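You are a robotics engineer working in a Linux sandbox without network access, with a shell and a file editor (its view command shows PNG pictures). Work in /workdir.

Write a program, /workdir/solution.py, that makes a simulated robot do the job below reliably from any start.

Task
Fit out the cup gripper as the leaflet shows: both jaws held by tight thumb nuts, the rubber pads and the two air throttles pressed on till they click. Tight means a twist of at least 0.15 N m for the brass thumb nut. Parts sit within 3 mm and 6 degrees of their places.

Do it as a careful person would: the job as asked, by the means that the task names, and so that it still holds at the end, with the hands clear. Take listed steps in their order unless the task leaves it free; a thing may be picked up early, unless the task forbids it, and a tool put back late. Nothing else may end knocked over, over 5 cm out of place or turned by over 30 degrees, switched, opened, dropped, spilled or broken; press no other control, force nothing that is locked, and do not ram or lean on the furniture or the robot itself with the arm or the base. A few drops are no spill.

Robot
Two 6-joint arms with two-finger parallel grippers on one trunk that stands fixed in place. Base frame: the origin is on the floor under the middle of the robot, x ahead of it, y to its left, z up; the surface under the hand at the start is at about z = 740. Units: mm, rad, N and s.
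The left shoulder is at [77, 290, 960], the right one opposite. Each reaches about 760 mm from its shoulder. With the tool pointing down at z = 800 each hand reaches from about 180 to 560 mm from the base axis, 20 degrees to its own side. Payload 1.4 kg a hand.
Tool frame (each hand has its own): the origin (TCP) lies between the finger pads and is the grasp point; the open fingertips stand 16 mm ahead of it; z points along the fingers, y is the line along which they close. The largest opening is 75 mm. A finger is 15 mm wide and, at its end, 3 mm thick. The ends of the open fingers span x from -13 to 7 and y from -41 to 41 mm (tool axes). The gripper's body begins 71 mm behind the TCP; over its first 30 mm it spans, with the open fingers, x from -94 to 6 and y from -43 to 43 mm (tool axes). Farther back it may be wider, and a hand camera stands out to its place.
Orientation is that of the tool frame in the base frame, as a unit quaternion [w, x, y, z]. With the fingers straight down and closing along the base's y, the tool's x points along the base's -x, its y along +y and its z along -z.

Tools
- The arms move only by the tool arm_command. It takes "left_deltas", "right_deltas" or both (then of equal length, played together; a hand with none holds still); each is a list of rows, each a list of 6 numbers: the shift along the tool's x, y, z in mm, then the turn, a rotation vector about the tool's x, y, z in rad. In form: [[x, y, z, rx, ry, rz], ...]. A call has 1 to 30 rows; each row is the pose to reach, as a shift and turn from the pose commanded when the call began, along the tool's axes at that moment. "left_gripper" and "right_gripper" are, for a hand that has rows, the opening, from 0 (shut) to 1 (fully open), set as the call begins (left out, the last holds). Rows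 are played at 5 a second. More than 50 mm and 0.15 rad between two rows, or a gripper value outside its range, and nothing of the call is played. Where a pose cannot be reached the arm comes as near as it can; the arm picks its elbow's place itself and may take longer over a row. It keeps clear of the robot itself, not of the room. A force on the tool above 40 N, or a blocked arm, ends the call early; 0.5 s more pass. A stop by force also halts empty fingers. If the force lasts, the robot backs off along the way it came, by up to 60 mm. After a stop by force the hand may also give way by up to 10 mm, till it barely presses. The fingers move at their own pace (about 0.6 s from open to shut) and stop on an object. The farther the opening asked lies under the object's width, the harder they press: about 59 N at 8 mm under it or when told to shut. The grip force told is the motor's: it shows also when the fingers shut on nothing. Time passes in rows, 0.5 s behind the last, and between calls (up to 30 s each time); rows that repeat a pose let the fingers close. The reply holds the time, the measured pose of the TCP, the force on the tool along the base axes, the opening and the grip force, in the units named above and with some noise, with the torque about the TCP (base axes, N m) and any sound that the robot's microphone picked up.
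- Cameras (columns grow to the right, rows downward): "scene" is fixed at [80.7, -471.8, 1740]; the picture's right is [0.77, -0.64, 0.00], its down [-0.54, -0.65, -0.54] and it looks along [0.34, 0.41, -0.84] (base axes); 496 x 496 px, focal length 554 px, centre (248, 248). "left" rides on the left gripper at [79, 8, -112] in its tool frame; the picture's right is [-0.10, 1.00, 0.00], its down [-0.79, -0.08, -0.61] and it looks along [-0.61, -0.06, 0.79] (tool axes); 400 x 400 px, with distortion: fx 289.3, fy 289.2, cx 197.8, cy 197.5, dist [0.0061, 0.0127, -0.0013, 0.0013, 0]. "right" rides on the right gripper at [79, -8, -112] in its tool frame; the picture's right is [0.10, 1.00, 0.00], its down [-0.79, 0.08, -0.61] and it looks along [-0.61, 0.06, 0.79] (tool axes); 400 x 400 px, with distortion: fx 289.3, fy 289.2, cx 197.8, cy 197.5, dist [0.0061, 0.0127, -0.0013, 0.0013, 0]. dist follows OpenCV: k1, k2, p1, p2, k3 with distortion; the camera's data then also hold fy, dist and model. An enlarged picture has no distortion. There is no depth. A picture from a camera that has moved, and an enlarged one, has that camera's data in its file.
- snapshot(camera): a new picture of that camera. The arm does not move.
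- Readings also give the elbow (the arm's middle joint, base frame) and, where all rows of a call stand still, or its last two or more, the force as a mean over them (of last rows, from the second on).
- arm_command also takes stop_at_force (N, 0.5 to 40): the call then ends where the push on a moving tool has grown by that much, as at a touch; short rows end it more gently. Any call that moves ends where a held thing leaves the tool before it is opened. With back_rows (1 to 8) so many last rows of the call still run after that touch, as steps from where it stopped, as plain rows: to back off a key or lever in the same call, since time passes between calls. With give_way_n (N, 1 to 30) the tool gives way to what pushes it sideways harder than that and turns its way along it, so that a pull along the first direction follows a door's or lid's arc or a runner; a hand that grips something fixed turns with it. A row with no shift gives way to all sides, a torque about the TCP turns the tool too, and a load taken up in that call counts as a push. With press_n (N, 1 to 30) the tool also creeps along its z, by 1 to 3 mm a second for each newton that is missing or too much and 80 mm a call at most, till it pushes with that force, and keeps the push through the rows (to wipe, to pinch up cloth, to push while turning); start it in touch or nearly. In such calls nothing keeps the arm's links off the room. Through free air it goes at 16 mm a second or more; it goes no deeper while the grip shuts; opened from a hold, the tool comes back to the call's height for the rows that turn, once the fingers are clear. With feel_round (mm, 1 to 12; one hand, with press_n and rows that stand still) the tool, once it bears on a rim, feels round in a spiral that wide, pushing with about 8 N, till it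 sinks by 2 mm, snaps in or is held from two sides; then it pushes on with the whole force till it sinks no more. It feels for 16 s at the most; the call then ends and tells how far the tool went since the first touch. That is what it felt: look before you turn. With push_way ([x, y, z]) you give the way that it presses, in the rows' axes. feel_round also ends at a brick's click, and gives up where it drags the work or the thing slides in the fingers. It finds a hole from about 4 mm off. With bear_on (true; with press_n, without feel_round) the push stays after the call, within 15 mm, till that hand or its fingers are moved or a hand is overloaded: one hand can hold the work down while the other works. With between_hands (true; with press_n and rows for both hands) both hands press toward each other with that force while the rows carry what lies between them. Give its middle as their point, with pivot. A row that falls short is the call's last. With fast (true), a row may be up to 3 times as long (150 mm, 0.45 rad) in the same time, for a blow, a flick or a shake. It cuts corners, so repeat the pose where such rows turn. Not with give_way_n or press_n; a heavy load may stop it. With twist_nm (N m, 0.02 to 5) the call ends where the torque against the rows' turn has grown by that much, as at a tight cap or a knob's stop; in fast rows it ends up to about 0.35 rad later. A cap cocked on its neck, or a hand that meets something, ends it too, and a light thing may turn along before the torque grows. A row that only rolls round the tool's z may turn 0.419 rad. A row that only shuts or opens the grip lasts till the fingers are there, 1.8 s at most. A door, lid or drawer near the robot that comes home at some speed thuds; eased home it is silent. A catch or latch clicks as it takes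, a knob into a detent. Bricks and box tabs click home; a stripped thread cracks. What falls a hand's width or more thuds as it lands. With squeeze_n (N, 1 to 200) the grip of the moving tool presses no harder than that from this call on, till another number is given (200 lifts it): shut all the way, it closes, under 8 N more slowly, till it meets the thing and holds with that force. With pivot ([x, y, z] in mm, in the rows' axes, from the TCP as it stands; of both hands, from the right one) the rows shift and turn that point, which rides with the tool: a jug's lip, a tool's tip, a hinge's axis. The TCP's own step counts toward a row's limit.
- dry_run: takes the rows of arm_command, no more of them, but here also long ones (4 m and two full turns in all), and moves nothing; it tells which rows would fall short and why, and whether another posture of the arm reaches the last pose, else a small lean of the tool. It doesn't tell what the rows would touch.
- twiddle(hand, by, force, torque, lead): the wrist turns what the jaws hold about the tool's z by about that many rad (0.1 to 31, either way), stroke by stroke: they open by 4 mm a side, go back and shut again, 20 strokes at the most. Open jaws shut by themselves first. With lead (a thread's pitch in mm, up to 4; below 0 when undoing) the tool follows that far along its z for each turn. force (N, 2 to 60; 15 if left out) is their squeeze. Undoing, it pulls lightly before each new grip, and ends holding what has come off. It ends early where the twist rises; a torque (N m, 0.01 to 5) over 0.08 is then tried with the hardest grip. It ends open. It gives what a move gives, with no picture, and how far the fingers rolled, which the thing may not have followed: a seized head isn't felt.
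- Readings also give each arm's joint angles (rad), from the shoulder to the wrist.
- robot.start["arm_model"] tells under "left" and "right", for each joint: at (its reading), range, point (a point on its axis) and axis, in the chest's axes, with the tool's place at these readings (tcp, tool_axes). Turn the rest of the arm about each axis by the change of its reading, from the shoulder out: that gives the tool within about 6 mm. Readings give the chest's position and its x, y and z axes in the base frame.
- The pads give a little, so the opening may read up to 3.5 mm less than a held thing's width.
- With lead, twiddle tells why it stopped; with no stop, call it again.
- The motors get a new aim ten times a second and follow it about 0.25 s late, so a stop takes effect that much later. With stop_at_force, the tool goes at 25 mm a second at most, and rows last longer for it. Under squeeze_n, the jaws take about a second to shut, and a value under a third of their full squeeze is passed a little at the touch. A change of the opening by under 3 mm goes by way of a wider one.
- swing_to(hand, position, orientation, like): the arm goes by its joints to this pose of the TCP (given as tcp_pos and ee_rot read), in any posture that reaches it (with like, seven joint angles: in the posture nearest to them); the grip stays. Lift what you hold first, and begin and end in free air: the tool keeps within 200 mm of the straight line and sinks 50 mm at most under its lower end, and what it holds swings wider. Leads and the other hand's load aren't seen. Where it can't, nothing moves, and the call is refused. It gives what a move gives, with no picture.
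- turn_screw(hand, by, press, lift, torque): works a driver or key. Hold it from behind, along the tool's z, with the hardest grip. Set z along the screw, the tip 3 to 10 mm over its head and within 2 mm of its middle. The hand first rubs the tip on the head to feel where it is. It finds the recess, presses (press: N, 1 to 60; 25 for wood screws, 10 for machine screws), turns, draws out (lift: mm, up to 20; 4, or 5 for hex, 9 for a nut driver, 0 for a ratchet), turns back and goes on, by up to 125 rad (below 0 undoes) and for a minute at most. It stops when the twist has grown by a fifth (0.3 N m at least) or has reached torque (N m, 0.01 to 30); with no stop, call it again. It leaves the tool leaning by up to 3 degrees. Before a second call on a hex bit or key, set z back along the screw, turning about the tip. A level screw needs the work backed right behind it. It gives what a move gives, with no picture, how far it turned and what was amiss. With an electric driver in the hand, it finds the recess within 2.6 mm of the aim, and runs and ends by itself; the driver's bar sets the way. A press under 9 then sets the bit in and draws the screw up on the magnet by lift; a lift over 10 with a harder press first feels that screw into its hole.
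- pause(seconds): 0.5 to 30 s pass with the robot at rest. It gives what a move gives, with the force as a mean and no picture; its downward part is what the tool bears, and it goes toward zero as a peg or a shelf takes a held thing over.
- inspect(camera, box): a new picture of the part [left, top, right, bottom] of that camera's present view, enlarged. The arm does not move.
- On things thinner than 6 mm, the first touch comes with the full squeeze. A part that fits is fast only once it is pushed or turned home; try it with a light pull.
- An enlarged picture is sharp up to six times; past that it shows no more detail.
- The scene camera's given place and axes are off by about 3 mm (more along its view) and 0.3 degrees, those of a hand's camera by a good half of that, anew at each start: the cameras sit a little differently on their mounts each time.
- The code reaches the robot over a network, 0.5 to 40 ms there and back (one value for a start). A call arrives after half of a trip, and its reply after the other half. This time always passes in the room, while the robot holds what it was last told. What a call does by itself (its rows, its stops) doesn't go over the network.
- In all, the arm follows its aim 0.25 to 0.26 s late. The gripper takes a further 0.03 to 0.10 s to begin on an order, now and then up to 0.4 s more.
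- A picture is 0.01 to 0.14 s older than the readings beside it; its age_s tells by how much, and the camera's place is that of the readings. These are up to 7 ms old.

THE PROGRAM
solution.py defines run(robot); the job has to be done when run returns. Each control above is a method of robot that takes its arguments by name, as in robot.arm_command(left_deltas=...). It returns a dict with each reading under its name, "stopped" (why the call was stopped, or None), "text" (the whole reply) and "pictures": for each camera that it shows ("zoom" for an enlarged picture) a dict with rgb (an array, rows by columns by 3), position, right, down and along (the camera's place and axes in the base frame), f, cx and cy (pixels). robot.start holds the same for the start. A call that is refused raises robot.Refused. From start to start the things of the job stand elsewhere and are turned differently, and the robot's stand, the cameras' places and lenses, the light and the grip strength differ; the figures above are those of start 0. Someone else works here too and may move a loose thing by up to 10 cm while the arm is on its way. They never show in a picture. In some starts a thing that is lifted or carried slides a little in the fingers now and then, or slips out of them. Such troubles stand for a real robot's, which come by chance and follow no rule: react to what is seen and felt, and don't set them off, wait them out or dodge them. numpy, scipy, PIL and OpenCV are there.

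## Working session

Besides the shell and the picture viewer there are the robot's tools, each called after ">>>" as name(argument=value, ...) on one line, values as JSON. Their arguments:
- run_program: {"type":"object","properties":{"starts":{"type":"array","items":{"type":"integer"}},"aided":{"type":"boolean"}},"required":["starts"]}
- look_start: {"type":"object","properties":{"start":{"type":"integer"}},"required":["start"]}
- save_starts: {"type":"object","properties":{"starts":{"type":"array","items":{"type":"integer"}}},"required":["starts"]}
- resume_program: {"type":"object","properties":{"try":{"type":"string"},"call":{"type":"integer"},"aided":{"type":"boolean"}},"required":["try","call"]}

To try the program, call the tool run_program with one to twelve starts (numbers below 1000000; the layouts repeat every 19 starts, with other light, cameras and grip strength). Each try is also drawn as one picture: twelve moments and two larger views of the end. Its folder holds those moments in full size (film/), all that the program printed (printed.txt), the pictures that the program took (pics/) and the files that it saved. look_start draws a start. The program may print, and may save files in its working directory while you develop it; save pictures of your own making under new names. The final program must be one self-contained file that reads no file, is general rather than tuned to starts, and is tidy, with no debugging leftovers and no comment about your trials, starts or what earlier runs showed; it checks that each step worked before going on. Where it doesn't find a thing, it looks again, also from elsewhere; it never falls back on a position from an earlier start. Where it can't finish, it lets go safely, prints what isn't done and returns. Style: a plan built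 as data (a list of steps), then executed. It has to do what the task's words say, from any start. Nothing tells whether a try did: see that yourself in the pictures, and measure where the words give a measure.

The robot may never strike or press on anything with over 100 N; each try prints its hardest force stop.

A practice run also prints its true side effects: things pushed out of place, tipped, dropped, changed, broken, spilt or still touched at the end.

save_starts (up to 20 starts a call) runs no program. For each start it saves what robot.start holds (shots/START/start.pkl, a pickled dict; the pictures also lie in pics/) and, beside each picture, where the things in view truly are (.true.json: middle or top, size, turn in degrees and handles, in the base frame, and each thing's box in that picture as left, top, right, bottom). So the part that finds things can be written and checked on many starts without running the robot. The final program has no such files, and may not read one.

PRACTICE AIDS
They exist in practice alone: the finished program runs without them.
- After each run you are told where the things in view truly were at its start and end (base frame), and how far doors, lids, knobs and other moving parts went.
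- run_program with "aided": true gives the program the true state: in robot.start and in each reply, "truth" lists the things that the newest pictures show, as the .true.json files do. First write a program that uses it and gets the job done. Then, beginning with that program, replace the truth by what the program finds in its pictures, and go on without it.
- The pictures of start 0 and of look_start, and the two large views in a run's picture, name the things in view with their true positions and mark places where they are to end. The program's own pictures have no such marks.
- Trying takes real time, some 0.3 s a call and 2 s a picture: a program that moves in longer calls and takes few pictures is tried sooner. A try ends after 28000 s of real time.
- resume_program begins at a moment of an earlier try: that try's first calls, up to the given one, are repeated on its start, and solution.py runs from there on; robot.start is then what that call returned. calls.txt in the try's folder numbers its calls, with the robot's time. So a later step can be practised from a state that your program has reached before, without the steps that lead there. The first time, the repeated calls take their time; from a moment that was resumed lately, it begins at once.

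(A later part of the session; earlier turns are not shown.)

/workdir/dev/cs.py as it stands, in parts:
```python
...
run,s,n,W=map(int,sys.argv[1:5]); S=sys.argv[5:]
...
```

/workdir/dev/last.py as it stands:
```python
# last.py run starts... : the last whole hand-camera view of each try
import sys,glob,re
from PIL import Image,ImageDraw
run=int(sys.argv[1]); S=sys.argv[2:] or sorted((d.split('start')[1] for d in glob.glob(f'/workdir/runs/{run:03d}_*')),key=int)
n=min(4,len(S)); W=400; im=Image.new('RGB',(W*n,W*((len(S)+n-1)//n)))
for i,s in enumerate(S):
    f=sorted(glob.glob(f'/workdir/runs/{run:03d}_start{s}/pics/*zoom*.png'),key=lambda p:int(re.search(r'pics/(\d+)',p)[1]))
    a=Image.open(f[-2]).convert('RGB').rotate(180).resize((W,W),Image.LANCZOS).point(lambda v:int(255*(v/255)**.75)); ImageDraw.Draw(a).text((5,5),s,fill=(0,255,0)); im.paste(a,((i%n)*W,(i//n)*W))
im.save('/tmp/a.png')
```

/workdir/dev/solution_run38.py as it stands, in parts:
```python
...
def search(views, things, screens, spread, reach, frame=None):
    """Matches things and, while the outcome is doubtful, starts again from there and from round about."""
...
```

```bash
cd /workdir && sed -n 1340,1720p solution.py
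```

```text
    screens = [arm.hand, *screens, *(part for part in bench.fitted.values() if part not in bench.fast)]
    found = search(views, [bench.fixture, *bench.fast], screens, (3, 3, 3, 0.006, 0.006, 0.006), 4, shift(*point))
    if found.quality < 0.4 or found.surprise > 5:
        raise Setback('the cup gripper does not show as it should')
    arm.skew = inv(found.motion) @ arm.skew
    for view in views:
        view.place(arm.pose @ arm.mount)
    return views


def off_seat(arm, part, seat, doubt):
    """How far a part is beside its seat and above it, if its distance from the camera is that doubtful."""
    offset, ray = (part.pose - seat)[:3, 3], unit(part.centre - (arm.pose @ arm.mount)[:3, 3])
    offset -= ray * np.clip(offset[:2] @ ray[:2] / (ray[:2] @ ray[:2]), -doubt, doubt)
    return norm(offset[:2]), offset[Z]


def sight(bench, arm, seat, doubt=0.0):
    """Looks at the held part and its seat; returns how far it is beside the seat, and above it."""
    views = take_bearings(bench, arm, (arm.pose @ PINCH)[:3, 3] - 8 * UP, [arm.load])
    check_grip(arm, views[1:] if arm.held.kind.round else views, bench.fitted.values())
    return off_seat(arm, arm.load, seat, doubt)


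def lower(arm, seat, heights, forces, circle=0.0):
    """Lowers the held part through heights over its seat, pressing, circling and shaking a little."""
    heights, forces, circle = np.broadcast_arrays(heights, forces, circle)
    rows = []
    for row, (height, force, radius) in enumerate(zip(heights, forces, circle)):
        goal = seat @ shift(radius * np.cos(row), radius * np.sin(row), height) @ inv(arm.held.pose)
        rows.append(arm.pressing(goal, -force * UP) + SHAKE / 2 * (-1) ** row * (row < len(heights) - 1))
    arm.play(rows)


def line_up(bench, arm, seat):
    """Brings the held part to just above the pin that it goes on."""
    for moves in range(3):
        beside, _ = sight(bench, arm, seat)
        if not arm.reaches(seat @ inv(arm.held.pose)):
            arm.snags.append(arm.solve(arm.aim))
            raise Setback(f'the place of the {arm.held.kind.name} is out of reach with this grip')
        if moves == 2 or (moves and beside < 2):
            return
        arm.move(seat @ shift(z=arm.held.kind.entry + 9) @ inv(arm.held.pose), pace=0.25, settle=True)


def slip_on(bench, arm, seat):
    """Lowers the held part down its pin; False where it does not go as far as it should."""
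    rest, height = arm.held.kind.rest, (arm.load.pose - seat)[Z, 3]
    for circle in (0.0, 2.0, 3.5):
        share = np.linspace(0, 1, 9 + int(max(height - rest, 0) / 2 + 3 * circle))
        lower(arm, seat, height + share * (rest - 2 - height), NUDGE * share ** 4, circle * np.sin(np.pi * share))
        if bench.link.clicked:
            return True
        beside, height = sight(bench, arm, seat, DOUBT)
        if beside > 4 or (beside < 1.8 and height < rest):
            return beside < 4
    return False


def straddle(bench, arm, pose, opening, height):
    """Brings the open fingers down from a height to a pose astride something on the fixture."""
    bench.use(arm)
    arm.opening = opening
    go = arm.move if norm((arm.pose - pose)[:2, 3]) < 25 and not arm.adrift else arm.travel
    go(arm.raised(pose, height), wait=True)
    take_bearings(bench, arm, (pose @ PINCH)[:3, 3], [])
    arm.move(pose, pace=0.3, settle=True)


def bring(bench, step, seat):
    """Puts the step's part on its pin, still held; returns the arm and the seat as spun for it."""
    kind, part = step.kind, bench.fitted.get(step.name)
    if part:
        leg = plan_hold(bench, kind, part.pose, [thing for thing in bench.built if thing is not part])
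        arm, seat = leg.arm, seat @ turn(Z, heading(inv(seat) @ leg.end) * kind.round)
        straddle(bench, arm, leg.start @ leg.grip, kind.width + PLAY, part.height + 8)
        arm.grip(0.0)
        arm.held, arm.span = Thing(kind.solids, inv(arm.pose) @ leg.start, kind), kind.width
        del bench.fitted[step.name]
    else:
        leg = fetch(bench, kind, seat)
        arm, seat = leg.arm, leg.end
        arm.travel(arm.raised(seat @ inv(arm.held.pose), kind.entry + 14), wait=True)
        line_up(bench, arm, seat)
    for _ in range(3):
        if slip_on(bench, arm, seat) or not comes_away(arm):
            return arm, seat
        line_up(bench, arm, seat)
    raise Setback(f'the {kind.name} does not go on')


def measure(bench, arm, views, part, spread, poses):
    """Finds a part on the fixture anew, near one of some poses."""
    screens = [arm.hand, *(thing for thing in bench.built if thing is not part)]
    seen = best_match(views, [Thing(part.solids, pose) for pose in poses], screens, 5, 0.45, spread)
    if seen is None:
        raise Setback(f'the {part.kind.name} is not where it was put')
    part.pose = seen.pose


def leave(bench, arm, seat, spread, tolerance):
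    """Lets go of the part and checks that it sits on its seat."""
    part = let_go(arm)
    part.pose = seat
    measure(bench, arm, take_bearings(bench, arm, seat[:3, 3] + 12 * UP, [part]), part, spread, [seat])
    if norm(off_seat(arm, part, seat, DOUBT)) > tolerance:
        raise Setback(f'the {part.kind.name} does not sit right')
    return part


# ---------------------------------------------------------------- jaws, pads and throttles

ON_PIN = (0.7, 0.7, 3, 0.02, 0.02, 0.01)    # how far fitted parts may be from where they belong
ON_SLIDER = (0.5, 0.7, 0.7, 0.003, 0.003, 0.05)
ON_STUD = (0.3, 0.3, 3, 0.003, 0.003, 0.003)
IN_LINE = 0.018                             # a jaw that is turned by more than this is set straight
LAST_PUSH = 1.2                             # kept till the fingers open, lest the arm's rebound lift the part
LONGEST_LEAD = 100.0                        # an aim farther beyond the hand counts as a blocked arm


def seat_jaw(bench, step, seat):
    """Sets a jaw on its slider's stud and dowel."""
    arm, seat = bring(bench, step, seat)
    lower(arm, seat, 0, np.linspace(NUDGE - 1, 0, 3))
    bench.fitted[step.name] = leave(bench, arm, seat, ON_SLIDER, 2.0)


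def askew(jaw, seat):
    """How far a jaw is turned about the stud that has that seat for a nut."""
    return heading(inv(seat) @ jaw.pose)


def clamped(jaw, seat):
    """A jaw's pose under its tight nut: the stud fixes its place, and only a marked turn is believed."""
    angle = askew(jaw, seat)
    return seat @ shift(z=-JAW_HEIGHT) @ turn(Z, angle - np.clip(angle, -IN_LINE / 3, IN_LINE / 3))


def measure_jaw(bench, arm, views, jaw, seat):
    poses = seat @ shift(z=-JAW_HEIGHT) @ turn(Z, [askew(jaw, seat), 0.04, -0.04])
    measure(bench, arm, views, jaw, ON_SLIDER, poses)


def straighten(bench, jaw, seat):
    """Takes a loose jaw by its outer pin and turns it till it is seen to be in line."""
    x, y = PINS[-1]
    pin = jaw.pose @ shift(x, y if jaw.kind is LEFT_JAW else -y, JAW_HEIGHT)
    leg = plan_hold(bench, PAD, pin, bench.built)
    arm = leg.arm
    straddle(bench, arm, leg.end @ leg.grip, PAD.width + PLAY, 25)
    arm.grip(5)
    for _ in range(6):
        measure_jaw(bench, arm, take_bearings(bench, arm, jaw.centre, [], 50), jaw, seat)
        if abs(askew(jaw, seat)) < IN_LINE / 3:
            break
        arm.move(seat @ turn(Z, -0.8 * askew(jaw, seat)) @ inv(seat) @ arm.true(arm.aim), settle=True)
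    arm.grip(PAD.width + PLAY)
    arm.move(arm.raised(arm.pose, 25), pace=0.4)


def press_on(bench, step, seat):
    """Presses a pad or a throttle on, ever harder, till it clicks."""
    arm, seat = bring(bench, step, seat)
    give = norm((arm.frames(arm.pressing(arm.pose, -UP))[-1] - arm.reading)[:3, 3])
    force, most = NUDGE, min(16.0, LONGEST_LEAD / give)
    while not bench.link.clicked and force < most:
        lower(arm, seat, 0, np.minimum(force + np.linspace(0.6, 3, 5), most))
        force = min(force + 3, most)
    last = min(LAST_PUSH * (1 + bench.link.sounds.count('pop')), NUDGE - 1)
    arm.play([arm.pressing(arm.pose, -less * UP) for less in np.linspace(force - 1, last, int(force))])
    part = leave(bench, arm, seat, ON_PIN, 3.0 if bench.link.clicked else 1.2)
    if bench.link.sounds and not bench.link.clicked:
        raise Setback(f'the {step.kind.name} has come off its click again')
    bench.fitted[step.name] = part
    bench.fast.append(part)


# ---------------------------------------------------------------- thumb nuts

LEAD = 1.0 / (2 * np.pi)                    # how far the thread goes down in one rad
TIGHT = 420.0                               # N mm: well over what is asked, as the wrist's friction counts too
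SNUG = 1.0                                  # the gap under a nut from which on it is turned with a firm grip
LIGHT_GRIP, LET_GO = NUT.width - 2.6, NUT.width + 9


def swing(stroke, start, end, opening, gap):
    """Sets the fingers and swings the hand round a nut. Open, it rises on the way and settles at the end."""
    arm, free = stroke.arm, opening > NUT.width
    phase = np.linspace(0, 2 * np.pi, int(5 + 4 * abs(end - start)))
    spins = start + (end - start) * (phase - np.sin(phase)) / (2 * np.pi)
    heights = gap + free * (1 + 3 * (1 - np.cos(phase)))
    arm.opening = opening
    arm.play(arm.angles(stroke.seat @ turn(Z, spins) @ shift(z=heights) @ stroke.grip), settle=free, fast=True)


def start_nut(bench, step, seat):
    """Sets a nut on the stud and gives it a first turn, so that the thread takes."""
    arm, spun = bring(bench, step, seat)
    gap, grip = (arm.load.pose - seat)[Z, 3], inv(arm.held.pose)
    lower(arm, spun, gap, np.linspace(NUDGE - 1, 0, 3))
    end = np.clip(swing_range(arm, NUT, spun, grip, [])[0], -1.4, -0.4)
    swing(Stroke(arm, spun, grip, 0, end / 2, end), 0, end, 0, gap - 3)
    if comes_away(arm):
        raise Setback('the thread has not taken the thumb nut')
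    nut = let_go(arm)
    nut.pose = seat @ shift(z=gap)
    return nut


def gauge(bench, stroke, nut, jaw):
    """Looks at a nut and the jaw under it; returns the gap between them."""
    stroke.arm.rest()
    views = take_bearings(bench, stroke.arm, nut.centre, [])
    measure(bench, stroke.arm, views[1:], nut, ON_STUD, [nut.pose])
    gap = (nut.pose - stroke.seat)[Z, 3]
    nut.pose = stroke.seat @ shift(z=gap)
    measure_jaw(bench, stroke.arm, views, jaw, stroke.seat)
    return gap


def run_down(bench, stroke, nut, jaw):
    """Turns a nut with a light grip, stroke by stroke, till it is seen to be nearly down."""
    straddle(bench, stroke.arm, nut.pose @ shift(z=1) @ turn(Z, stroke.middle) @ stroke.grip, LET_GO + 6, 20)
    for _ in range(8):
        gap = gauge(bench, stroke, nut, jaw)
        if gap < SNUG:
            return
        strokes = int(min(gap - SNUG / 2, 2.5) / LEAD / (stroke.start - stroke.end))
        spins = [stroke.middle, stroke.end, *(stroke.start, stroke.end) * strokes, stroke.middle]
        for start, end in zip(spins, spins[1:]):
            gap -= LEAD * max(start - end, 0)
            swing(stroke, start, end, LIGHT_GRIP if start > end else LET_GO, gap)
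        nut.pose = stroke.seat @ shift(z=gap)
    raise Setback('the thumb nut does not run down')


def tighten(stroke):
    """Turns a nut by small steps with a firm grip till the soft wrist is wound up by a tight twist."""
    arm, end = stroke.arm, max(stroke.end, stroke.middle - 0.75)
    for _ in range(18):
        arm.grip(0.0)
        if not -3 < arm.read('width') - NUT.width < 0.6:
            raise Setback('the fingers did not close on the thumb nut')
        for spin in np.linspace(stroke.middle, end, 7)[1:]:
            goal = stroke.seat @ turn(Z, spin) @ shift(z=1.5) @ stroke.grip
            arm.play([arm.angles(goal)])
            if tight := heading(arm.pose @ inv(goal)) * STIFFNESS[-1] > TIGHT:
                break
        arm.grip(LET_GO)
        swing(stroke, spin, stroke.middle, LET_GO, 0.5)
        if tight:
            return
    raise Setback('the thumb nut does not get tight')


def loosen(stroke):
    """Turns a nut back by one whole stroke."""
    for start, end in ((stroke.middle, stroke.start), (stroke.start, stroke.end), (stroke.end, stroke.middle)):
        stroke.arm.grip(LET_GO if start > end else 0.0)
        swing(stroke, start, end, stroke.arm.opening, 1.0)
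    stroke.arm.grip(LET_GO)


def screw_on(bench, step, seat):
    """Runs a thumb nut down its stud and tightens it, with the jaw under it in line."""
    if step.name not in bench.fitted:
        bench.fitted[step.name] = start_nut(bench, step, seat)
    nut, jaw, stroke = bench.fitted[step.name], bench.fitted[step.jaw], plan_stroke(bench, seat)
    for _ in range(4):
        run_down(bench, stroke, nut, jaw)
        if abs(askew(jaw, seat)) < IN_LINE:
            tighten(stroke)
            if gauge(bench, stroke, nut, jaw) > 1.2 * SNUG:
                raise Setback('the thumb nut has jammed above the jaw')
            if abs(askew(jaw, seat)) < 1.3 * IN_LINE:
                stroke.arm.move(stroke.arm.raised(stroke.arm.pose, 20), pace=0.4)
                jaw.pose = clamped(jaw, seat)
                bench.fast += [jaw, nut]
                return
        loosen(stroke)
        straighten(bench, jaw, seat)
    raise Setback(f'the {step.jaw} does not stay in line')


# ---------------------------------------------------------------- after a setback

def free_hands(bench):
    """Sets down what a hand still holds, and lifts the hands clear of the work."""
    for arm in bench.arms:
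        if arm.held and arm.empty:
            bench.forget(arm.load)
            arm.held = None
        if arm.held and not bench.link.clicked and comes_away(arm):
            arm.move(arm.aloft(arm.pose), pace=0.4)
            things = bench.built + bench.loose
            up = arm.load.pose[Z, :3] if lean(arm.load.pose) > 0.3 else UP
            spots = free_spots(arm.held, things) @ tipped(arm.held, up)
            set_down(bench, arm, spots[effort(arm, spots @ inv(arm.held.pose), arm.span, things).argmin()])
        arm.held = None
        arm.grip(max(arm.opening, 40.0))
        arm.move(arm.aloft(arm.pose), pace=0.4)


def withdraw(bench):
    free_hands(bench)
    for arm in bench.arms:
        arm.park()


def look_at_seat(bench, step, seat):
    """Notes whether the step's part has been left on its pin."""
    bench.fitted.pop(step.name, None)
    arm = bench.arms[int(seat[Y, 3] < 0)]
    bench.look_from_above(arm, seat[:3, 3], (250, 0.6, 0))
    options = [Thing(step.kind.solids, seat @ shift(z=z), step.kind) for z in np.arange(0, step.kind.entry, 5)]
    views = take_bearings(bench, arm, seat[:3, 3] + 15 * UP, options[:1], 50)
    part = best_match(views, options, [arm.hand, *bench.built], 5, 0.54, (1, 1, 3, 0.03, 0.03, 0.05))
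    if part:
        bench.fitted[step.name] = part


# ---------------------------------------------------------------- the job

# A step fits a part of a kind at a place on the fixture; a pad's place is given on its jaw.
Step = namedtuple('Step', 'name skill kind place jaw', defaults=[None])
PLAN = [
    Step('left jaw', seat_jaw, LEFT_JAW, (STUD_X, SLIDER_Y, SLIDER_TOP)),
    Step('right jaw', seat_jaw, RIGHT_JAW, (STUD_X, -SLIDER_Y, SLIDER_TOP)),
    Step('left thumb nut', screw_on, NUT, (STUD_X, SLIDER_Y, SLIDER_TOP + JAW_HEIGHT), 'left jaw'),
    Step('right thumb nut', screw_on, NUT, (STUD_X, -SLIDER_Y, SLIDER_TOP + JAW_HEIGHT), 'right jaw'),
    Step('right inner pad', press_on, PAD, (PINS[0][X], -PINS[0][Y], JAW_HEIGHT), 'right jaw'),
    Step('right outer pad', press_on, PAD, (PINS[1][X], -PINS[1][Y], JAW_HEIGHT), 'right jaw'),
    Step('left inner pad', press_on, PAD, (*PINS[0], JAW_HEIGHT), 'left jaw'),
    Step('left outer pad', press_on, PAD, (*PINS[1], JAW_HEIGHT), 'left jaw'),
    Step('blue throttle', press_on, BLUE_THROTTLE, (PORT_X, SLIDER_Y, PORT_SEAT)),
    Step('red throttle', press_on, RED_THROTTLE, (PORT_X, -SLIDER_Y, PORT_SEAT)),
]
PATIENCE = 12                               # setbacks that a step may have; a dead end counts as three


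def persist(robot, bench, action):
    """Runs an action, freeing the hands and trying again after each setback; True if it got done."""
    setbacks = 0
    while setbacks < PATIENCE:
        try:
            if setbacks:
                free_hands(bench)
            action(setbacks > 0)
            return True
        except (Setback, robot.Refused, ValueError) as setback:
            print(f'Setback: {setback}')
            setbacks += 3 if isinstance(setback, DeadEnd) else 1
    return False


def carry_out(bench, step, again):
    """Runs a step's skill; on a further try, it first looks at what the last one left."""
    seat = (bench.fitted[step.jaw] if step.kind is PAD else bench.fixture).pose @ shift(*step.place)
    if again:
        look_at_seat(bench, step, seat)
    if step.name not in bench.fitted:
        bench.link.sounds.clear()
    step.skill(bench, step, seat)


def run(robot):
    """Surveys the bench, works through the plan, draws the hands back and reports."""
    bench, left = Bench(robot, PLAN), list(PLAN)
    if persist(robot, bench, lambda again: bench.survey()):
        while left and persist(robot, bench, lambda again: carry_out(bench, left[0], again)):
            left.pop(0)
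    persist(robot, bench, lambda again: withdraw(bench))
    print('Not done: ' + ', '.join(step.name for step in left) if left else 'The cup gripper is fitted out.')
```

```bash
cd /workdir && head -5 runs/038_start201/calls.txt; for d in runs/038_*; do echo "$d snaps $(grep -ci snap $d/calls.txt) pops $(grep -ci 'pop' $d/calls.txt) thud $(grep -ci thud $d/calls.txt)"; done; ls runs/038_start201; tail -5 runs/038_start201/calls.txt | cut -c1-300; md5sum solution.py dev/solution_run38.py
```

```text
1 0.8 s arm_command
2 1.5 s swing_to
3 4.3 s arm_command
4 5.1 s arm_command
5 5.8 s swing_to
runs/038_start190 snaps 0 pops 0 thud 0
runs/038_start191 snaps 0 pops 0 thud 0
runs/038_start192 snaps 0 pops 0 thud 0
runs/038_start193 snaps 0 pops 0 thud 0
runs/038_start194 snaps 0 pops 0 thud 0
runs/038_start195 snaps 0 pops 0 thud 0
runs/038_start196 snaps 0 pops 0 thud 0
runs/038_start197 snaps 0 pops 0 thud 0
runs/038_start198 snaps 0 pops 0 thud 0
runs/038_start199 snaps 0 pops 0 thud 0
runs/038_start200 snaps 0 pops 0 thud 0
runs/038_start201 snaps 0 pops 0 thud 0
calls.txt
film
film.png
pics
printed.txt
solution.py
504 837.7 s arm_command
505 838.4 s arm_command
506 839.4 s arm_command
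507 841.1 s arm_command
508 844.9 s arm_command
0020b2c7407cf51a4c9fec994dabefe0  solution.py
0020b2c7407cf51a4c9fec994dabefe0  dev/solution_run38.py
```

>>> run_program(starts=[202,203,204,205,206,207,208,212,231,300,301,302])

```text
start 202: the program ran to its end; ended at 987 s after 629 calls; force stops 0; side effects: none; picture: runs/039_start202/film.png
truly, at the start (base frame, mm): left gripper jaw middle [370.0, -51.0, 755.0], turned 9.0 degrees; right gripper jaw middle [493.0, 235.0, 755.0], turned 8.0 degrees; brass thumb nut middle [454.0, -159.0, 747.0], turned -48.0 degrees; brass thumb nut middle [549.0, -196.0, 747.0], turned 53.0 degrees; rubber grip pad middle [399.0, 311.0, 752.0], turned -138.0 degrees; rubber grip pad middle [541.0, 366.0, 752.0], turned 118.0 degrees; rubber grip pad middle [706.0, 430.0, 752.0], turned 33.0 degrees; rubber grip pad middle [575.0, 243.0, 752.0], turned -127.0 degrees; blue air throttle middle [465.0, -253.0, 757.0], turned -5.0 degrees; red air throttle middle [556.0, -155.0, 757.0], turned -101.0 degrees
truly, at the end (base frame, mm): left gripper jaw middle [529.0, 109.0, 821.0], turned -90.0 degrees; right gripper jaw middle [528.0, 32.0, 821.0], turned -90.0 degrees; brass thumb nut middle [588.0, 103.0, 827.0], turned -5.0 degrees; brass thumb nut middle [588.0, 37.0, 827.0], turned 34.0 degrees; rubber grip pad middle [473.0, 31.0, 833.0], turned -155.0 degrees; rubber grip pad middle [525.0, 112.0, 833.0], turned 94.0 degrees; rubber grip pad middle [474.0, 109.0, 833.0], turned 6.0 degrees; rubber grip pad middle [524.0, 28.0, 833.0], turned -152.0 degrees; blue air throttle middle [640.0, 103.0, 820.0], turned 52.0 degrees; red air throttle middle [640.0, 37.0, 820.0], turned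 -93.0 degrees
The cup gripper is fitted out.

start 203: the program ran to its end; ended at 1019 s after 674 calls; force stops 0; side effects: none; picture: runs/039_start203/film.png
truly, at the start (base frame, mm): left gripper jaw middle [366.0, -70.0, 755.0], turned -36.0 degrees; right gripper jaw middle [573.0, 212.0, 755.0], turned 97.0 degrees; brass thumb nut middle [501.0, -149.0, 747.0], turned -1.0 degrees; brass thumb nut middle [454.0, -437.0, 747.0], turned -143.0 degrees; rubber grip pad middle [424.0, 274.0, 752.0], turned -152.0 degrees; rubber grip pad middle [317.0, 253.0, 752.0], turned 174.0 degrees; rubber grip pad middle [662.0, 330.0, 752.0], turned 125.0 degrees; blue air throttle middle [533.0, -343.0, 757.0], turned -122.0 degrees; red air throttle middle [671.0, -212.0, 757.0], turned 79.0 degrees
truly, at the end (base frame, mm): left gripper jaw middle [529.0, 59.0, 821.0], turned -90.0 degrees; right gripper jaw middle [529.0, -19.0, 821.0], turned -90.0 degrees; brass thumb nut middle [588.0, -13.0, 827.0], turned -163.0 degrees; rubber grip pad middle [473.0, -19.0, 833.0], turned -178.0 degrees; rubber grip pad middle [474.0, 59.0, 833.0], turned -144.0 degrees; rubber grip pad middle [525.0, 62.0, 833.0], turned 98.0 degrees; rubber grip pad middle [524.0, -23.0, 833.0], turned 166.0 degrees; red air throttle middle [640.0, -13.0, 820.0], turned 106.0 degrees
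The cup gripper is fitted out.

start 204: the program ran to its end; ended at 984 s after 610 calls; force stops 0; side effects: none; picture: runs/039_start204/film.png
truly, at the start (base frame, mm): left gripper jaw middle [519.0, -156.0, 755.0], turned 14.0 degrees; right gripper jaw middle [413.0, 97.0, 755.0], turned 37.0 degrees; brass thumb nut middle [519.0, -304.0, 747.0], turned 107.0 degrees; brass thumb nut middle [435.0, -411.0, 747.0], turned -84.0 degrees; rubber grip pad middle [408.0, 233.0, 752.0], turned 84.0 degrees; rubber grip pad middle [585.0, 289.0, 752.0], turned 60.0 degrees; rubber grip pad middle [583.0, 337.0, 752.0], turned -6.0 degrees; rubber grip pad middle [676.0, 259.0, 752.0], turned 109.0 degrees; blue air throttle middle [646.0, -335.0, 757.0], turned -117.0 degrees; red air throttle middle [532.0, -262.0, 757.0], turned -31.0 degrees
truly, at the end (base frame, mm): left gripper jaw middle [529.0, 59.0, 821.0], turned -90.0 degrees; right gripper jaw middle [528.0, -19.0, 821.0], turned -90.0 degrees; brass thumb nut middle [588.0, 53.0, 827.0], turned -90.0 degrees; brass thumb nut middle [588.0, -13.0, 827.0], turned -28.0 degrees; rubber grip pad middle [524.0, -23.0, 833.0], turned 74.0 degrees; rubber grip pad middle [524.0, 63.0, 833.0], turned 27.0 degrees; rubber grip pad middle [473.0, 59.0, 833.0], turned -33.0 degrees; rubber grip pad middle [473.0, -19.0, 833.0], turned 64.0 degrees; blue air throttle middle [640.0, 53.0, 820.0], turned -65.0 degrees; red air throttle middle [640.0, -13.0, 820.0], turned 2.0 degrees
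The cup gripper is fitted out.

start 205: the program ran to its end; ended at 1014 s after 634 calls; force stops 0; side effects: none; picture: runs/039_start205/film.png
truly, at the start (base frame, mm): left gripper jaw middle [524.0, -127.0, 755.0], turned 100.0 degrees; right gripper jaw middle [419.0, 160.0, 755.0], turned -17.0 degrees; brass thumb nut middle [520.0, -226.0, 747.0], turned -170.0 degrees; brass thumb nut middle [365.0, -276.0, 747.0], turned -135.0 degrees; rubber grip pad middle [423.0, 376.0, 752.0], turned 108.0 degrees; rubber grip pad middle [339.0, 261.0, 752.0], turned 177.0 degrees; rubber grip pad middle [677.0, 434.0, 752.0], turned 140.0 degrees; rubber grip pad middle [659.0, 261.0, 752.0], turned 174.0 degrees; blue air throttle middle [533.0, -360.0, 757.0], turned 45.0 degrees; red air throttle middle [482.0, -287.0, 757.0], turned 135.0 degrees
truly, at the end (base frame, mm): left gripper jaw middle [528.0, 59.0, 821.0], turned -90.0 degrees; right gripper jaw middle [529.0, -19.0, 821.0], turned -90.0 degrees; brass thumb nut middle [588.0, 53.0, 827.0], turned -132.0 degrees; brass thumb nut middle [588.0, -13.0, 827.0], turned -167.0 degrees; rubber grip pad middle [524.0, 63.0, 833.0], turned 70.0 degrees; rubber grip pad middle [473.0, -19.0, 833.0], turned -154.0 degrees; rubber grip pad middle [473.0, 59.0, 833.0], turned 88.0 degrees; rubber grip pad middle [524.0, -23.0, 833.0], turned 143.0 degrees; blue air throttle middle [640.0, 53.0, 820.0], turned 102.0 degrees; red air throttle middle [640.0, -13.0, 820.0], turned 140.0 degrees
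The cup gripper is fitted out.

start 206: the program ran to its end; ended at 1121 s after 700 calls; force stops 0; side effects: none; picture: runs/039_start206/film.png
truly, at the start (base frame, mm): left gripper jaw middle [378.0, -126.0, 755.0], turned -63.0 degrees; right gripper jaw middle [547.0, 161.0, 755.0], turned 81.0 degrees; brass thumb nut middle [501.0, -286.0, 747.0], turned 120.0 degrees; brass thumb nut middle [315.0, -289.0, 747.0], turned 103.0 degrees; rubber grip pad middle [392.0, 410.0, 752.0], turned 7.0 degrees; rubber grip pad middle [549.0, 250.0, 752.0], turned -8.0 degrees; rubber grip pad middle [640.0, 218.0, 752.0], turned 178.0 degrees; rubber grip pad middle [705.0, 207.0, 752.0], turned 73.0 degrees; blue air throttle middle [520.0, -391.0, 757.0], turned -30.0 degrees; red air throttle middle [622.0, -241.0, 757.0], turned 173.0 degrees
truly, at the end (base frame, mm): left gripper jaw middle [528.0, 59.0, 821.0], turned -90.0 degrees; right gripper jaw middle [528.0, -19.0, 821.0], turned -90.0 degrees; brass thumb nut middle [588.0, -13.0, 827.0], turned 145.0 degrees; rubber grip pad middle [473.0, 59.0, 833.0], turned -32.0 degrees; rubber grip pad middle [473.0, -19.0, 833.0], turned -31.0 degrees; rubber grip pad middle [524.0, -23.0, 833.0], turned 152.0 degrees; red air throttle middle [640.0, -13.0, 820.0], turned -159.0 degrees
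The cup gripper is fitted out.

start 207: the program ran to its end; ended at 866 s after 549 calls; force stops 0; side effects: none; picture: runs/039_start207/film.png
truly, at the start (base frame, mm): left gripper jaw middle [407.0, -145.0, 755.0], turned -88.0 degrees; right gripper jaw middle [389.0, 102.0, 755.0], turned -128.0 degrees; brass thumb nut middle [455.0, -365.0, 747.0], turned -160.0 degrees; brass thumb nut middle [375.0, -391.0, 747.0], turned -177.0 degrees; rubber grip pad middle [347.0, 295.0, 752.0], turned -14.0 degrees; rubber grip pad middle [501.0, 167.0, 752.0], turned -46.0 degrees; rubber grip pad middle [458.0, 279.0, 752.0], turned 79.0 degrees; rubber grip pad middle [642.0, 221.0, 752.0], turned -77.0 degrees; blue air throttle middle [589.0, -311.0, 757.0], turned -127.0 degrees; red air throttle middle [566.0, -173.0, 757.0], turned -97.0 degrees
truly, at the end (base frame, mm): left gripper jaw middle [528.0, 8.0, 821.0], turned -90.0 degrees; right gripper jaw middle [528.0, -69.0, 821.0], turned -90.0 degrees; brass thumb nut middle [588.0, 3.0, 827.0], turned -129.0 degrees; brass thumb nut middle [588.0, -63.0, 827.0], turned -176.0 degrees; rubber grip pad middle [473.0, 9.0, 833.0], turned -12.0 degrees; rubber grip pad middle [524.0, -73.0, 833.0], turned -71.0 degrees; rubber grip pad middle [524.0, 12.0, 833.0], turned 51.0 degrees; rubber grip pad middle [473.0, -69.0, 833.0], turned -96.0 degrees; blue air throttle middle [640.0, 3.0, 820.0], turned -68.0 degrees; red air throttle middle [640.0, -63.0, 820.0], turned -74.0 degrees
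The cup gripper is fitted out.

start 208: the program ran to its end; ended at 984 s after 620 calls; force stops 0; side effects: none; picture: runs/039_start208/film.png
truly, at the start (base frame, mm): left gripper jaw middle [447.0, -158.0, 755.0], turned 153.0 degrees; right gripper jaw middle [453.0, 125.0, 755.0], turned -55.0 degrees; brass thumb nut middle [358.0, -253.0, 747.0], turned 9.0 degrees; brass thumb nut middle [543.0, -300.0, 747.0], turned 91.0 degrees; rubber grip pad middle [427.0, 383.0, 752.0], turned 132.0 degrees; rubber grip pad middle [337.0, 251.0, 752.0], turned -169.0 degrees; rubber grip pad middle [476.0, 271.0, 752.0], turned -85.0 degrees; blue air throttle middle [585.0, -324.0, 757.0], turned 4.0 degrees; red air throttle middle [525.0, -388.0, 757.0], turned 141.0 degrees
truly, at the end (base frame, mm): left gripper jaw middle [528.0, 59.0, 821.0], turned -90.0 degrees; right gripper jaw middle [529.0, -19.0, 821.0], turned -90.0 degrees; brass thumb nut middle [588.0, -13.0, 827.0], turned 103.0 degrees; brass thumb nut middle [588.0, 53.0, 827.0], turned 109.0 degrees; rubber grip pad middle [473.0, 60.0, 833.0], turned 96.0 degrees; rubber grip pad middle [524.0, 63.0, 833.0], turned -163.0 degrees; rubber grip pad middle [474.0, -19.0, 833.0], turned 89.0 degrees; rubber grip pad middle [524.0, -23.0, 833.0], turned -99.0 degrees; blue air throttle middle [640.0, 53.0, 820.0], turned 44.0 degrees; red air throttle middle [640.0, -13.0, 820.0], turned 170.0 degrees
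The cup gripper is fitted out.

start 212: the program ran to its end; ended at 1082 s after 636 calls; force stops 0; side effects: none; picture: runs/039_start212/film.png
truly, at the start (base frame, mm): left gripper jaw middle [513.0, -176.0, 755.0], turned 85.0 degrees; right gripper jaw middle [619.0, 181.0, 755.0], turned 117.0 degrees; brass thumb nut middle [533.0, -298.0, 747.0], turned 63.0 degrees; brass thumb nut middle [449.0, -249.0, 747.0], turned 172.0 degrees; rubber grip pad middle [430.0, 326.0, 752.0], turned 67.0 degrees; rubber grip pad middle [566.0, 367.0, 752.0], turned 28.0 degrees; rubber grip pad middle [690.0, 311.0, 752.0], turned 67.0 degrees; blue air throttle middle [485.0, -374.0, 757.0], turned 99.0 degrees; red air throttle middle [765.0, -229.0, 757.0], turned 17.0 degrees
truly, at the end (base frame, mm): left gripper jaw middle [579.0, 59.0, 821.0], turned -90.0 degrees; right gripper jaw middle [578.0, -19.0, 821.0], turned -90.0 degrees; brass thumb nut middle [638.0, -13.0, 827.0], turned 85.0 degrees; brass thumb nut middle [638.0, 53.0, 827.0], turned -155.0 degrees; rubber grip pad middle [524.0, 59.0, 833.0], turned 135.0 degrees; rubber grip pad middle [574.0, 63.0, 833.0], turned 31.0 degrees; rubber grip pad middle [523.0, -19.0, 833.0], turned -5.0 degrees; rubber grip pad middle [574.0, -23.0, 833.0], turned 35.0 degrees; blue air throttle middle [690.0, 53.0, 820.0], turned 153.0 degrees; red air throttle middle [690.0, -13.0, 820.0], turned 32.0 degrees
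Setback: stopped in row 3 (right hand): the held thing left the tool; the commanded pose is now the measured one
The cup gripper is fitted out.

start 231: the program ran to its end; ended at 1038 s after 619 calls; force stops 0; side effects: none; picture: runs/039_start231/film.png
truly, at the start (base frame, mm): left gripper jaw middle [513.0, -176.0, 755.0], turned 85.0 degrees; right gripper jaw middle [619.0, 181.0, 755.0], turned 117.0 degrees; brass thumb nut middle [533.0, -298.0, 747.0], turned 63.0 degrees; brass thumb nut middle [449.0, -249.0, 747.0], turned 172.0 degrees; rubber grip pad middle [375.0, 396.0, 752.0], turned 160.0 degrees; rubber grip pad middle [430.0, 326.0, 752.0], turned 67.0 degrees; rubber grip pad middle [566.0, 367.0, 752.0], turned 28.0 degrees; rubber grip pad middle [690.0, 311.0, 752.0], turned 67.0 degrees; blue air throttle middle [485.0, -374.0, 757.0], turned 99.0 degrees; red air throttle middle [765.0, -229.0, 757.0], turned 17.0 degrees
truly, at the end (base frame, mm): left gripper jaw middle [578.0, 59.0, 821.0], turned -90.0 degrees; right gripper jaw middle [579.0, -19.0, 821.0], turned -90.0 degrees; brass thumb nut middle [638.0, -13.0, 827.0], turned 79.0 degrees; brass thumb nut middle [638.0, 53.0, 827.0], turned -152.0 degrees; rubber grip pad middle [523.0, 59.0, 833.0], turned 141.0 degrees; rubber grip pad middle [574.0, 63.0, 833.0], turned 49.0 degrees; rubber grip pad middle [524.0, -20.0, 833.0], turned -3.0 degrees; rubber grip pad middle [574.0, -23.0, 833.0], turned 41.0 degrees; blue air throttle middle [690.0, 53.0, 820.0], turned 149.0 degrees; red air throttle middle [690.0, -13.0, 820.0], turned 36.0 degrees
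The cup gripper is fitted out.

start 300: the program ran to its end; ended at 1226 s after 749 calls; force stops 0; side effects: none; picture: runs/039_start300/film.png
truly, at the start (base frame, mm): left gripper jaw middle [524.0, -127.0, 755.0], turned 100.0 degrees; right gripper jaw middle [419.0, 160.0, 755.0], turned -17.0 degrees; brass thumb nut middle [520.0, -226.0, 747.0], turned -170.0 degrees; brass thumb nut middle [365.0, -276.0, 747.0], turned -135.0 degrees; rubber grip pad middle [423.0, 376.0, 752.0], turned 108.0 degrees; rubber grip pad middle [339.0, 261.0, 752.0], turned 177.0 degrees; rubber grip pad middle [677.0, 434.0, 752.0], turned 140.0 degrees; rubber grip pad middle [659.0, 261.0, 752.0], turned 174.0 degrees; blue air throttle middle [533.0, -360.0, 757.0], turned 45.0 degrees; red air throttle middle [482.0, -287.0, 757.0], turned 135.0 degrees
truly, at the end (base frame, mm): left gripper jaw middle [529.0, 59.0, 821.0], turned -90.0 degrees; right gripper jaw middle [528.0, -19.0, 821.0], turned -90.0 degrees; brass thumb nut middle [588.0, 53.0, 827.0], turned -122.0 degrees; brass thumb nut middle [588.0, -13.0, 827.0], turned -180.0 degrees; rubber grip pad middle [524.0, 63.0, 833.0], turned 75.0 degrees; rubber grip pad middle [473.0, -19.0, 833.0], turned -160.0 degrees; rubber grip pad middle [473.0, 59.0, 833.0], turned 83.0 degrees; rubber grip pad middle [524.0, -23.0, 833.0], turned 163.0 degrees; blue air throttle middle [640.0, 53.0, 820.0], turned 104.0 degrees; red air throttle middle [640.0, -13.0, 820.0], turned -163.0 degrees
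Setback: the rubber pad does not go on
The cup gripper is fitted out.

start 301: the program ran to its end; ended at 1124 s after 709 calls; force stops 0; side effects: none; picture: runs/039_start301/film.png
truly, at the start (base frame, mm): left gripper jaw middle [378.0, -126.0, 755.0], turned -63.0 degrees; right gripper jaw middle [547.0, 161.0, 755.0], turned 81.0 degrees; brass thumb nut middle [501.0, -286.0, 747.0], turned 120.0 degrees; brass thumb nut middle [315.0, -289.0, 747.0], turned 103.0 degrees; rubber grip pad middle [392.0, 410.0, 752.0], turned 7.0 degrees; rubber grip pad middle [549.0, 250.0, 752.0], turned -8.0 degrees; rubber grip pad middle [640.0, 218.0, 752.0], turned 178.0 degrees; rubber grip pad middle [705.0, 207.0, 752.0], turned 73.0 degrees; blue air throttle middle [520.0, -391.0, 757.0], turned -30.0 degrees; red air throttle middle [622.0, -241.0, 757.0], turned 173.0 degrees
truly, at the end (base frame, mm): left gripper jaw middle [528.0, 59.0, 821.0], turned -90.0 degrees; right gripper jaw middle [528.0, -19.0, 821.0], turned -90.0 degrees; brass thumb nut middle [588.0, 53.0, 827.0], turned -174.0 degrees; brass thumb nut middle [588.0, -13.0, 827.0], turned 145.0 degrees; rubber grip pad middle [473.0, 59.0, 833.0], turned -29.0 degrees; rubber grip pad middle [473.0, -19.0, 833.0], turned -27.0 degrees; rubber grip pad middle [524.0, -23.0, 833.0], turned 149.0 degrees; rubber grip pad middle [524.0, 62.0, 833.0], turned 61.0 degrees; blue air throttle middle [640.0, 53.0, 820.0], turned 33.0 degrees; red air throttle middle [640.0, -13.0, 820.0], turned -167.0 degrees
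The cup gripper is fitted out.

start 302: the program ran to its end; ended at 935 s after 613 calls; force stops 0; side effects: none; picture: runs/039_start302/film.png
truly, at the start (base frame, mm): left gripper jaw middle [407.0, -145.0, 755.0], turned -88.0 degrees; right gripper jaw middle [389.0, 102.0, 755.0], turned -128.0 degrees; brass thumb nut middle [455.0, -365.0, 747.0], turned -160.0 degrees; brass thumb nut middle [375.0, -391.0, 747.0], turned -177.0 degrees; rubber grip pad middle [347.0, 295.0, 752.0], turned -14.0 degrees; rubber grip pad middle [501.0, 167.0, 752.0], turned -46.0 degrees; rubber grip pad middle [458.0, 279.0, 752.0], turned 79.0 degrees; rubber grip pad middle [642.0, 221.0, 752.0], turned -77.0 degrees; blue air throttle middle [589.0, -311.0, 757.0], turned -127.0 degrees; red air throttle middle [566.0, -173.0, 757.0], turned -97.0 degrees
truly, at the end (base frame, mm): left gripper jaw middle [529.0, 9.0, 821.0], turned -90.0 degrees; right gripper jaw middle [528.0, -69.0, 821.0], turned -90.0 degrees; brass thumb nut middle [588.0, 3.0, 827.0], turned -144.0 degrees; brass thumb nut middle [588.0, -63.0, 827.0], turned -170.0 degrees; rubber grip pad middle [474.0, 9.0, 833.0], turned -12.0 degrees; rubber grip pad middle [524.0, -72.0, 833.0], turned -79.0 degrees; rubber grip pad middle [524.0, 12.0, 833.0], turned 49.0 degrees; rubber grip pad middle [473.0, -69.0, 833.0], turned -101.0 degrees; red air throttle middle [640.0, -63.0, 820.0], turned -74.0 degrees
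Setback: the left jaw has slipped out of the fingers
Setback: stopped in row 1 (right hand): the held thing left the tool; the commanded pose is now the measured one
The cup gripper is fitted out.
```

```bash
cd /workdir && python3 dev/last.py 039 && cp /tmp/a.png /tmp/a39.png && ls runs/039_start206/film && python3 - <<'E'
from PIL import Image, ImageDraw
import glob
S=[('038',201),('039',203),('039',206),('039',302)]
im=Image.new('RGB',(1600,1200))
for i,(r,s) in enumerate(S):
    fs=sorted(glob.glob(f'runs/{r}_start{s}/film/*'))
    print(fs[-4:], Image.open(fs[-1]).size)
E
cat dev/cs.py
```

```text
00_0s.png
01_39s.png
02_80s.png
03_128s.png
04_192s.png
05_275s.png
06_383s.png
07_524s.png
08_722s.png
09_847s.png
10_993s.png
11_1121s.png
['runs/038_start201/film/08_501s.png', 'runs/038_start201/film/09_651s.png', 'runs/038_start201/film/10_725s.png', 'runs/038_start201/film/11_845s.png'] (640, 400)
['runs/039_start203/film/08_615s.png', 'runs/039_start203/film/09_763s.png', 'runs/039_start203/film/10_895s.png', 'runs/039_start203/film/11_1019s.png'] (640, 400)
['runs/039_start206/film/08_722s.png', 'runs/039_start206/film/09_847s.png', 'runs/039_start206/film/10_993s.png', 'runs/039_start206/film/11_1121s.png'] (640, 400)
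['runs/039_start302/film/08_556s.png', 'runs/039_start302/film/09_725s.png', 'runs/039_start302/film/10_807s.png', 'runs/039_start302/film/11_935s.png'] (640, 400)
# cs.py run start ncol size ids... : contact sheet of pics
import sys,glob
from PIL import Image,ImageDraw
run,s,n,W=map(int,sys.argv[1:5]); S=sys.argv[5:]
im=Image.new('RGB',(W*n,W*((len(S)+n-1)//n)))
for i,k in enumerate(S):
    f=glob.glob(f'/workdir/runs/{run:03d}_start{s}/pics/{int(k):03d}_*.png')
    if not f: continue
    a=Image.open(f[0]).convert('RGB').rotate(180).resize((W,W),Image.LANCZOS).point(lambda v:int(255*(v/255)**.75)); ImageDraw.Draw(a).text((5,5),k,fill=(0,255,0)); im.paste(a,((i%n)*W,(i//n)*W))
im.save('/tmp/a.png')
```

View /workdir/runs/039_start206/film.png

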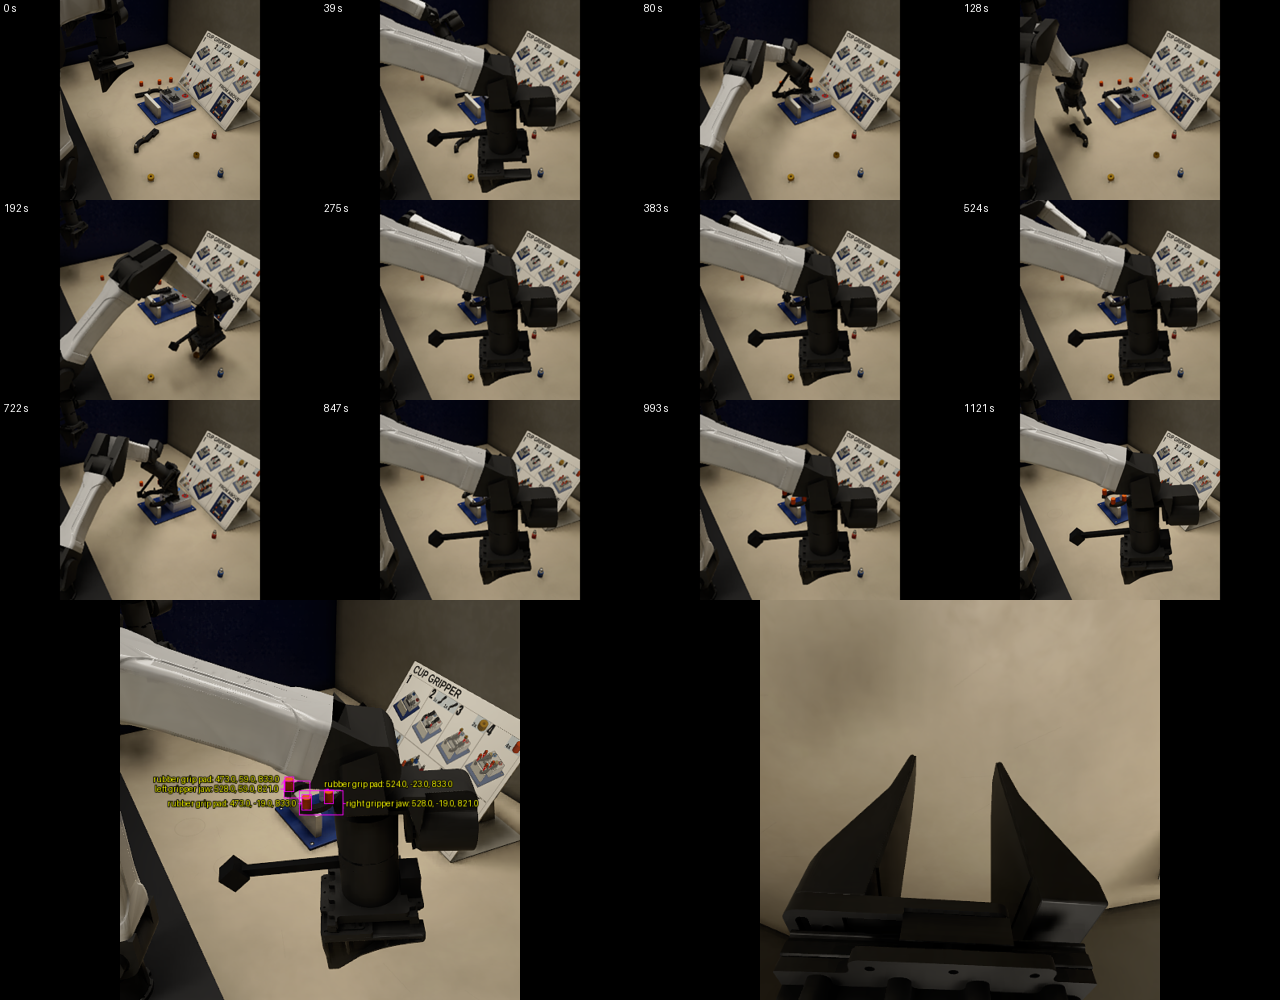

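View /tmp/a39.png

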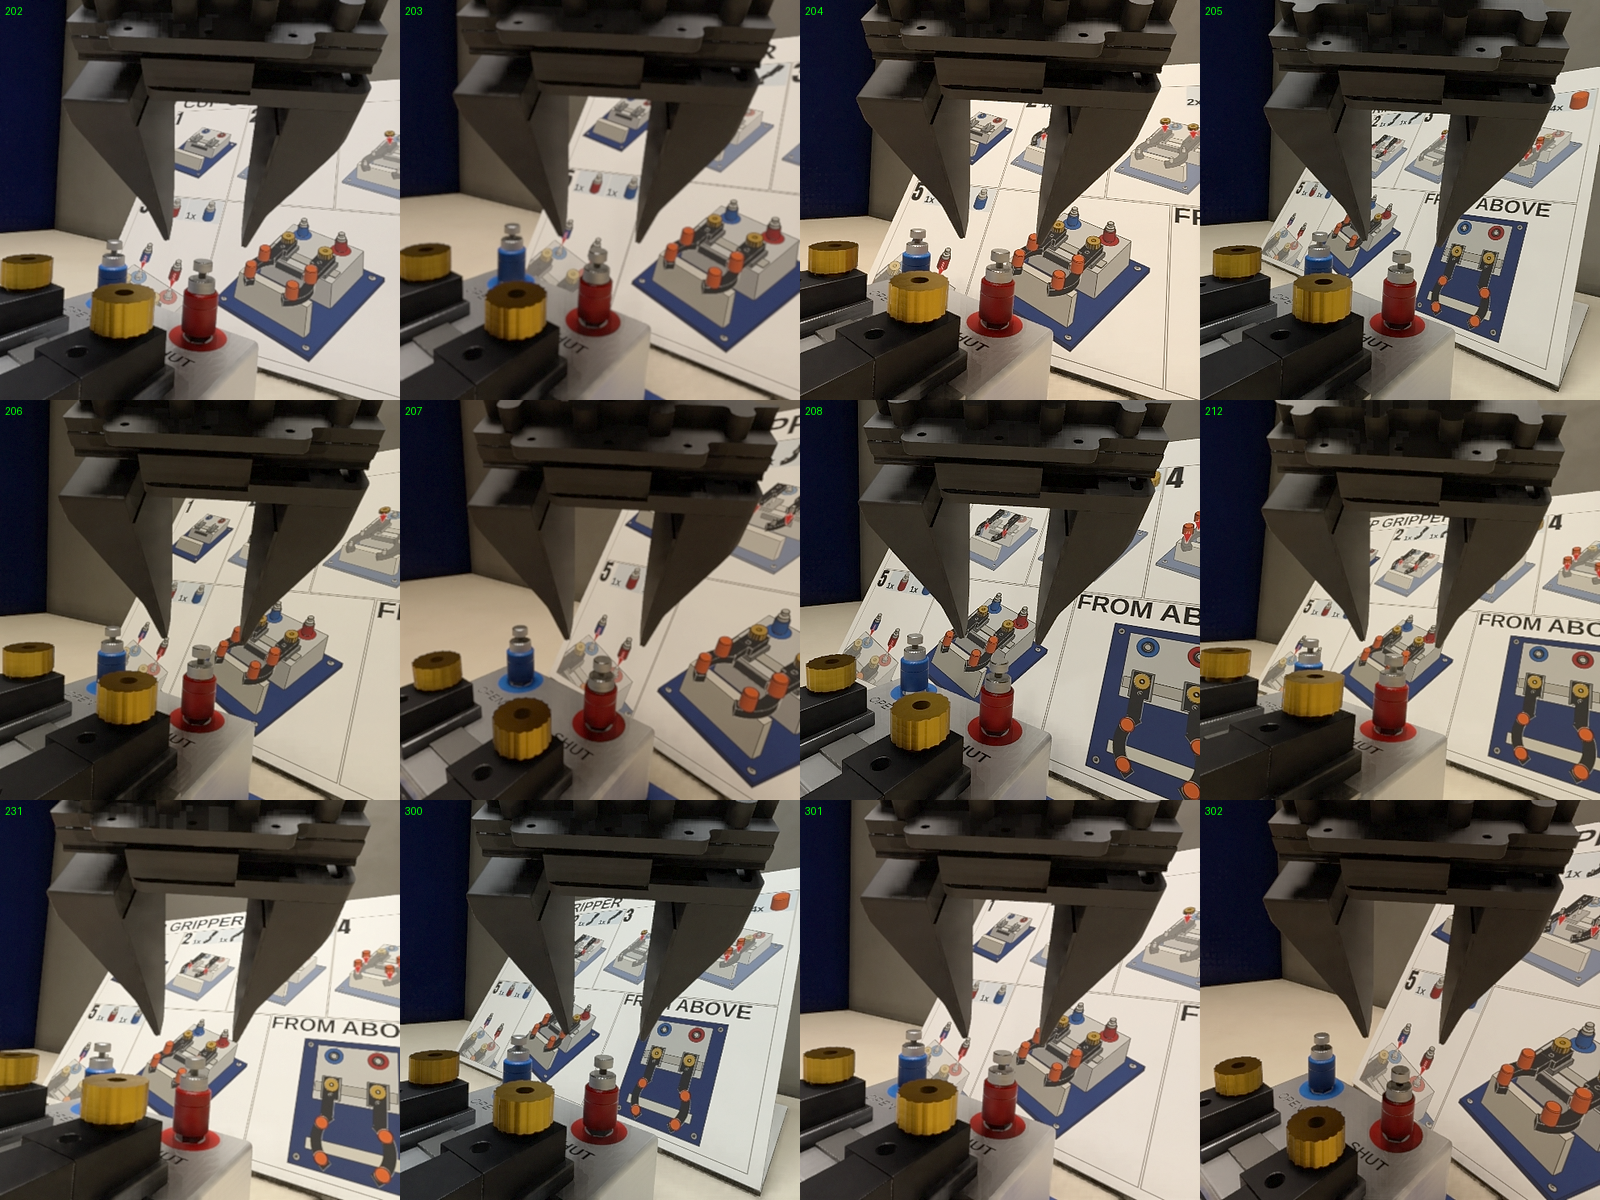

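```bash
cd /workdir && for s in 203 206 302 212 300; do ls runs/039_start$s/pics/*.png | wc -l; ls runs/039_start$s/pics | tail -3; done; python3 - <<'E'
import glob,re,subprocess
f=sorted(int(re.search(r'pics/(\d+)',p)[1]) for p in glob.glob('/workdir/runs/039_start206/pics/*zoom*.png'))
print(len(f),f[-1])
subprocess.run(['python3','dev/cs.py','39','206','10','160']+[str(k) for k in f[-100:]])
E
```

```text
271
723_zoom.png
724_zoom.json
724_zoom.png
255
750_zoom.png
751_zoom.json
751_zoom.png
231
660_zoom.png
661_zoom.json
661_zoom.png
211
686_zoom.png
687_zoom.json
687_zoom.png
284
801_zoom.png
802_zoom.json
802_zoom.png
252 751
```

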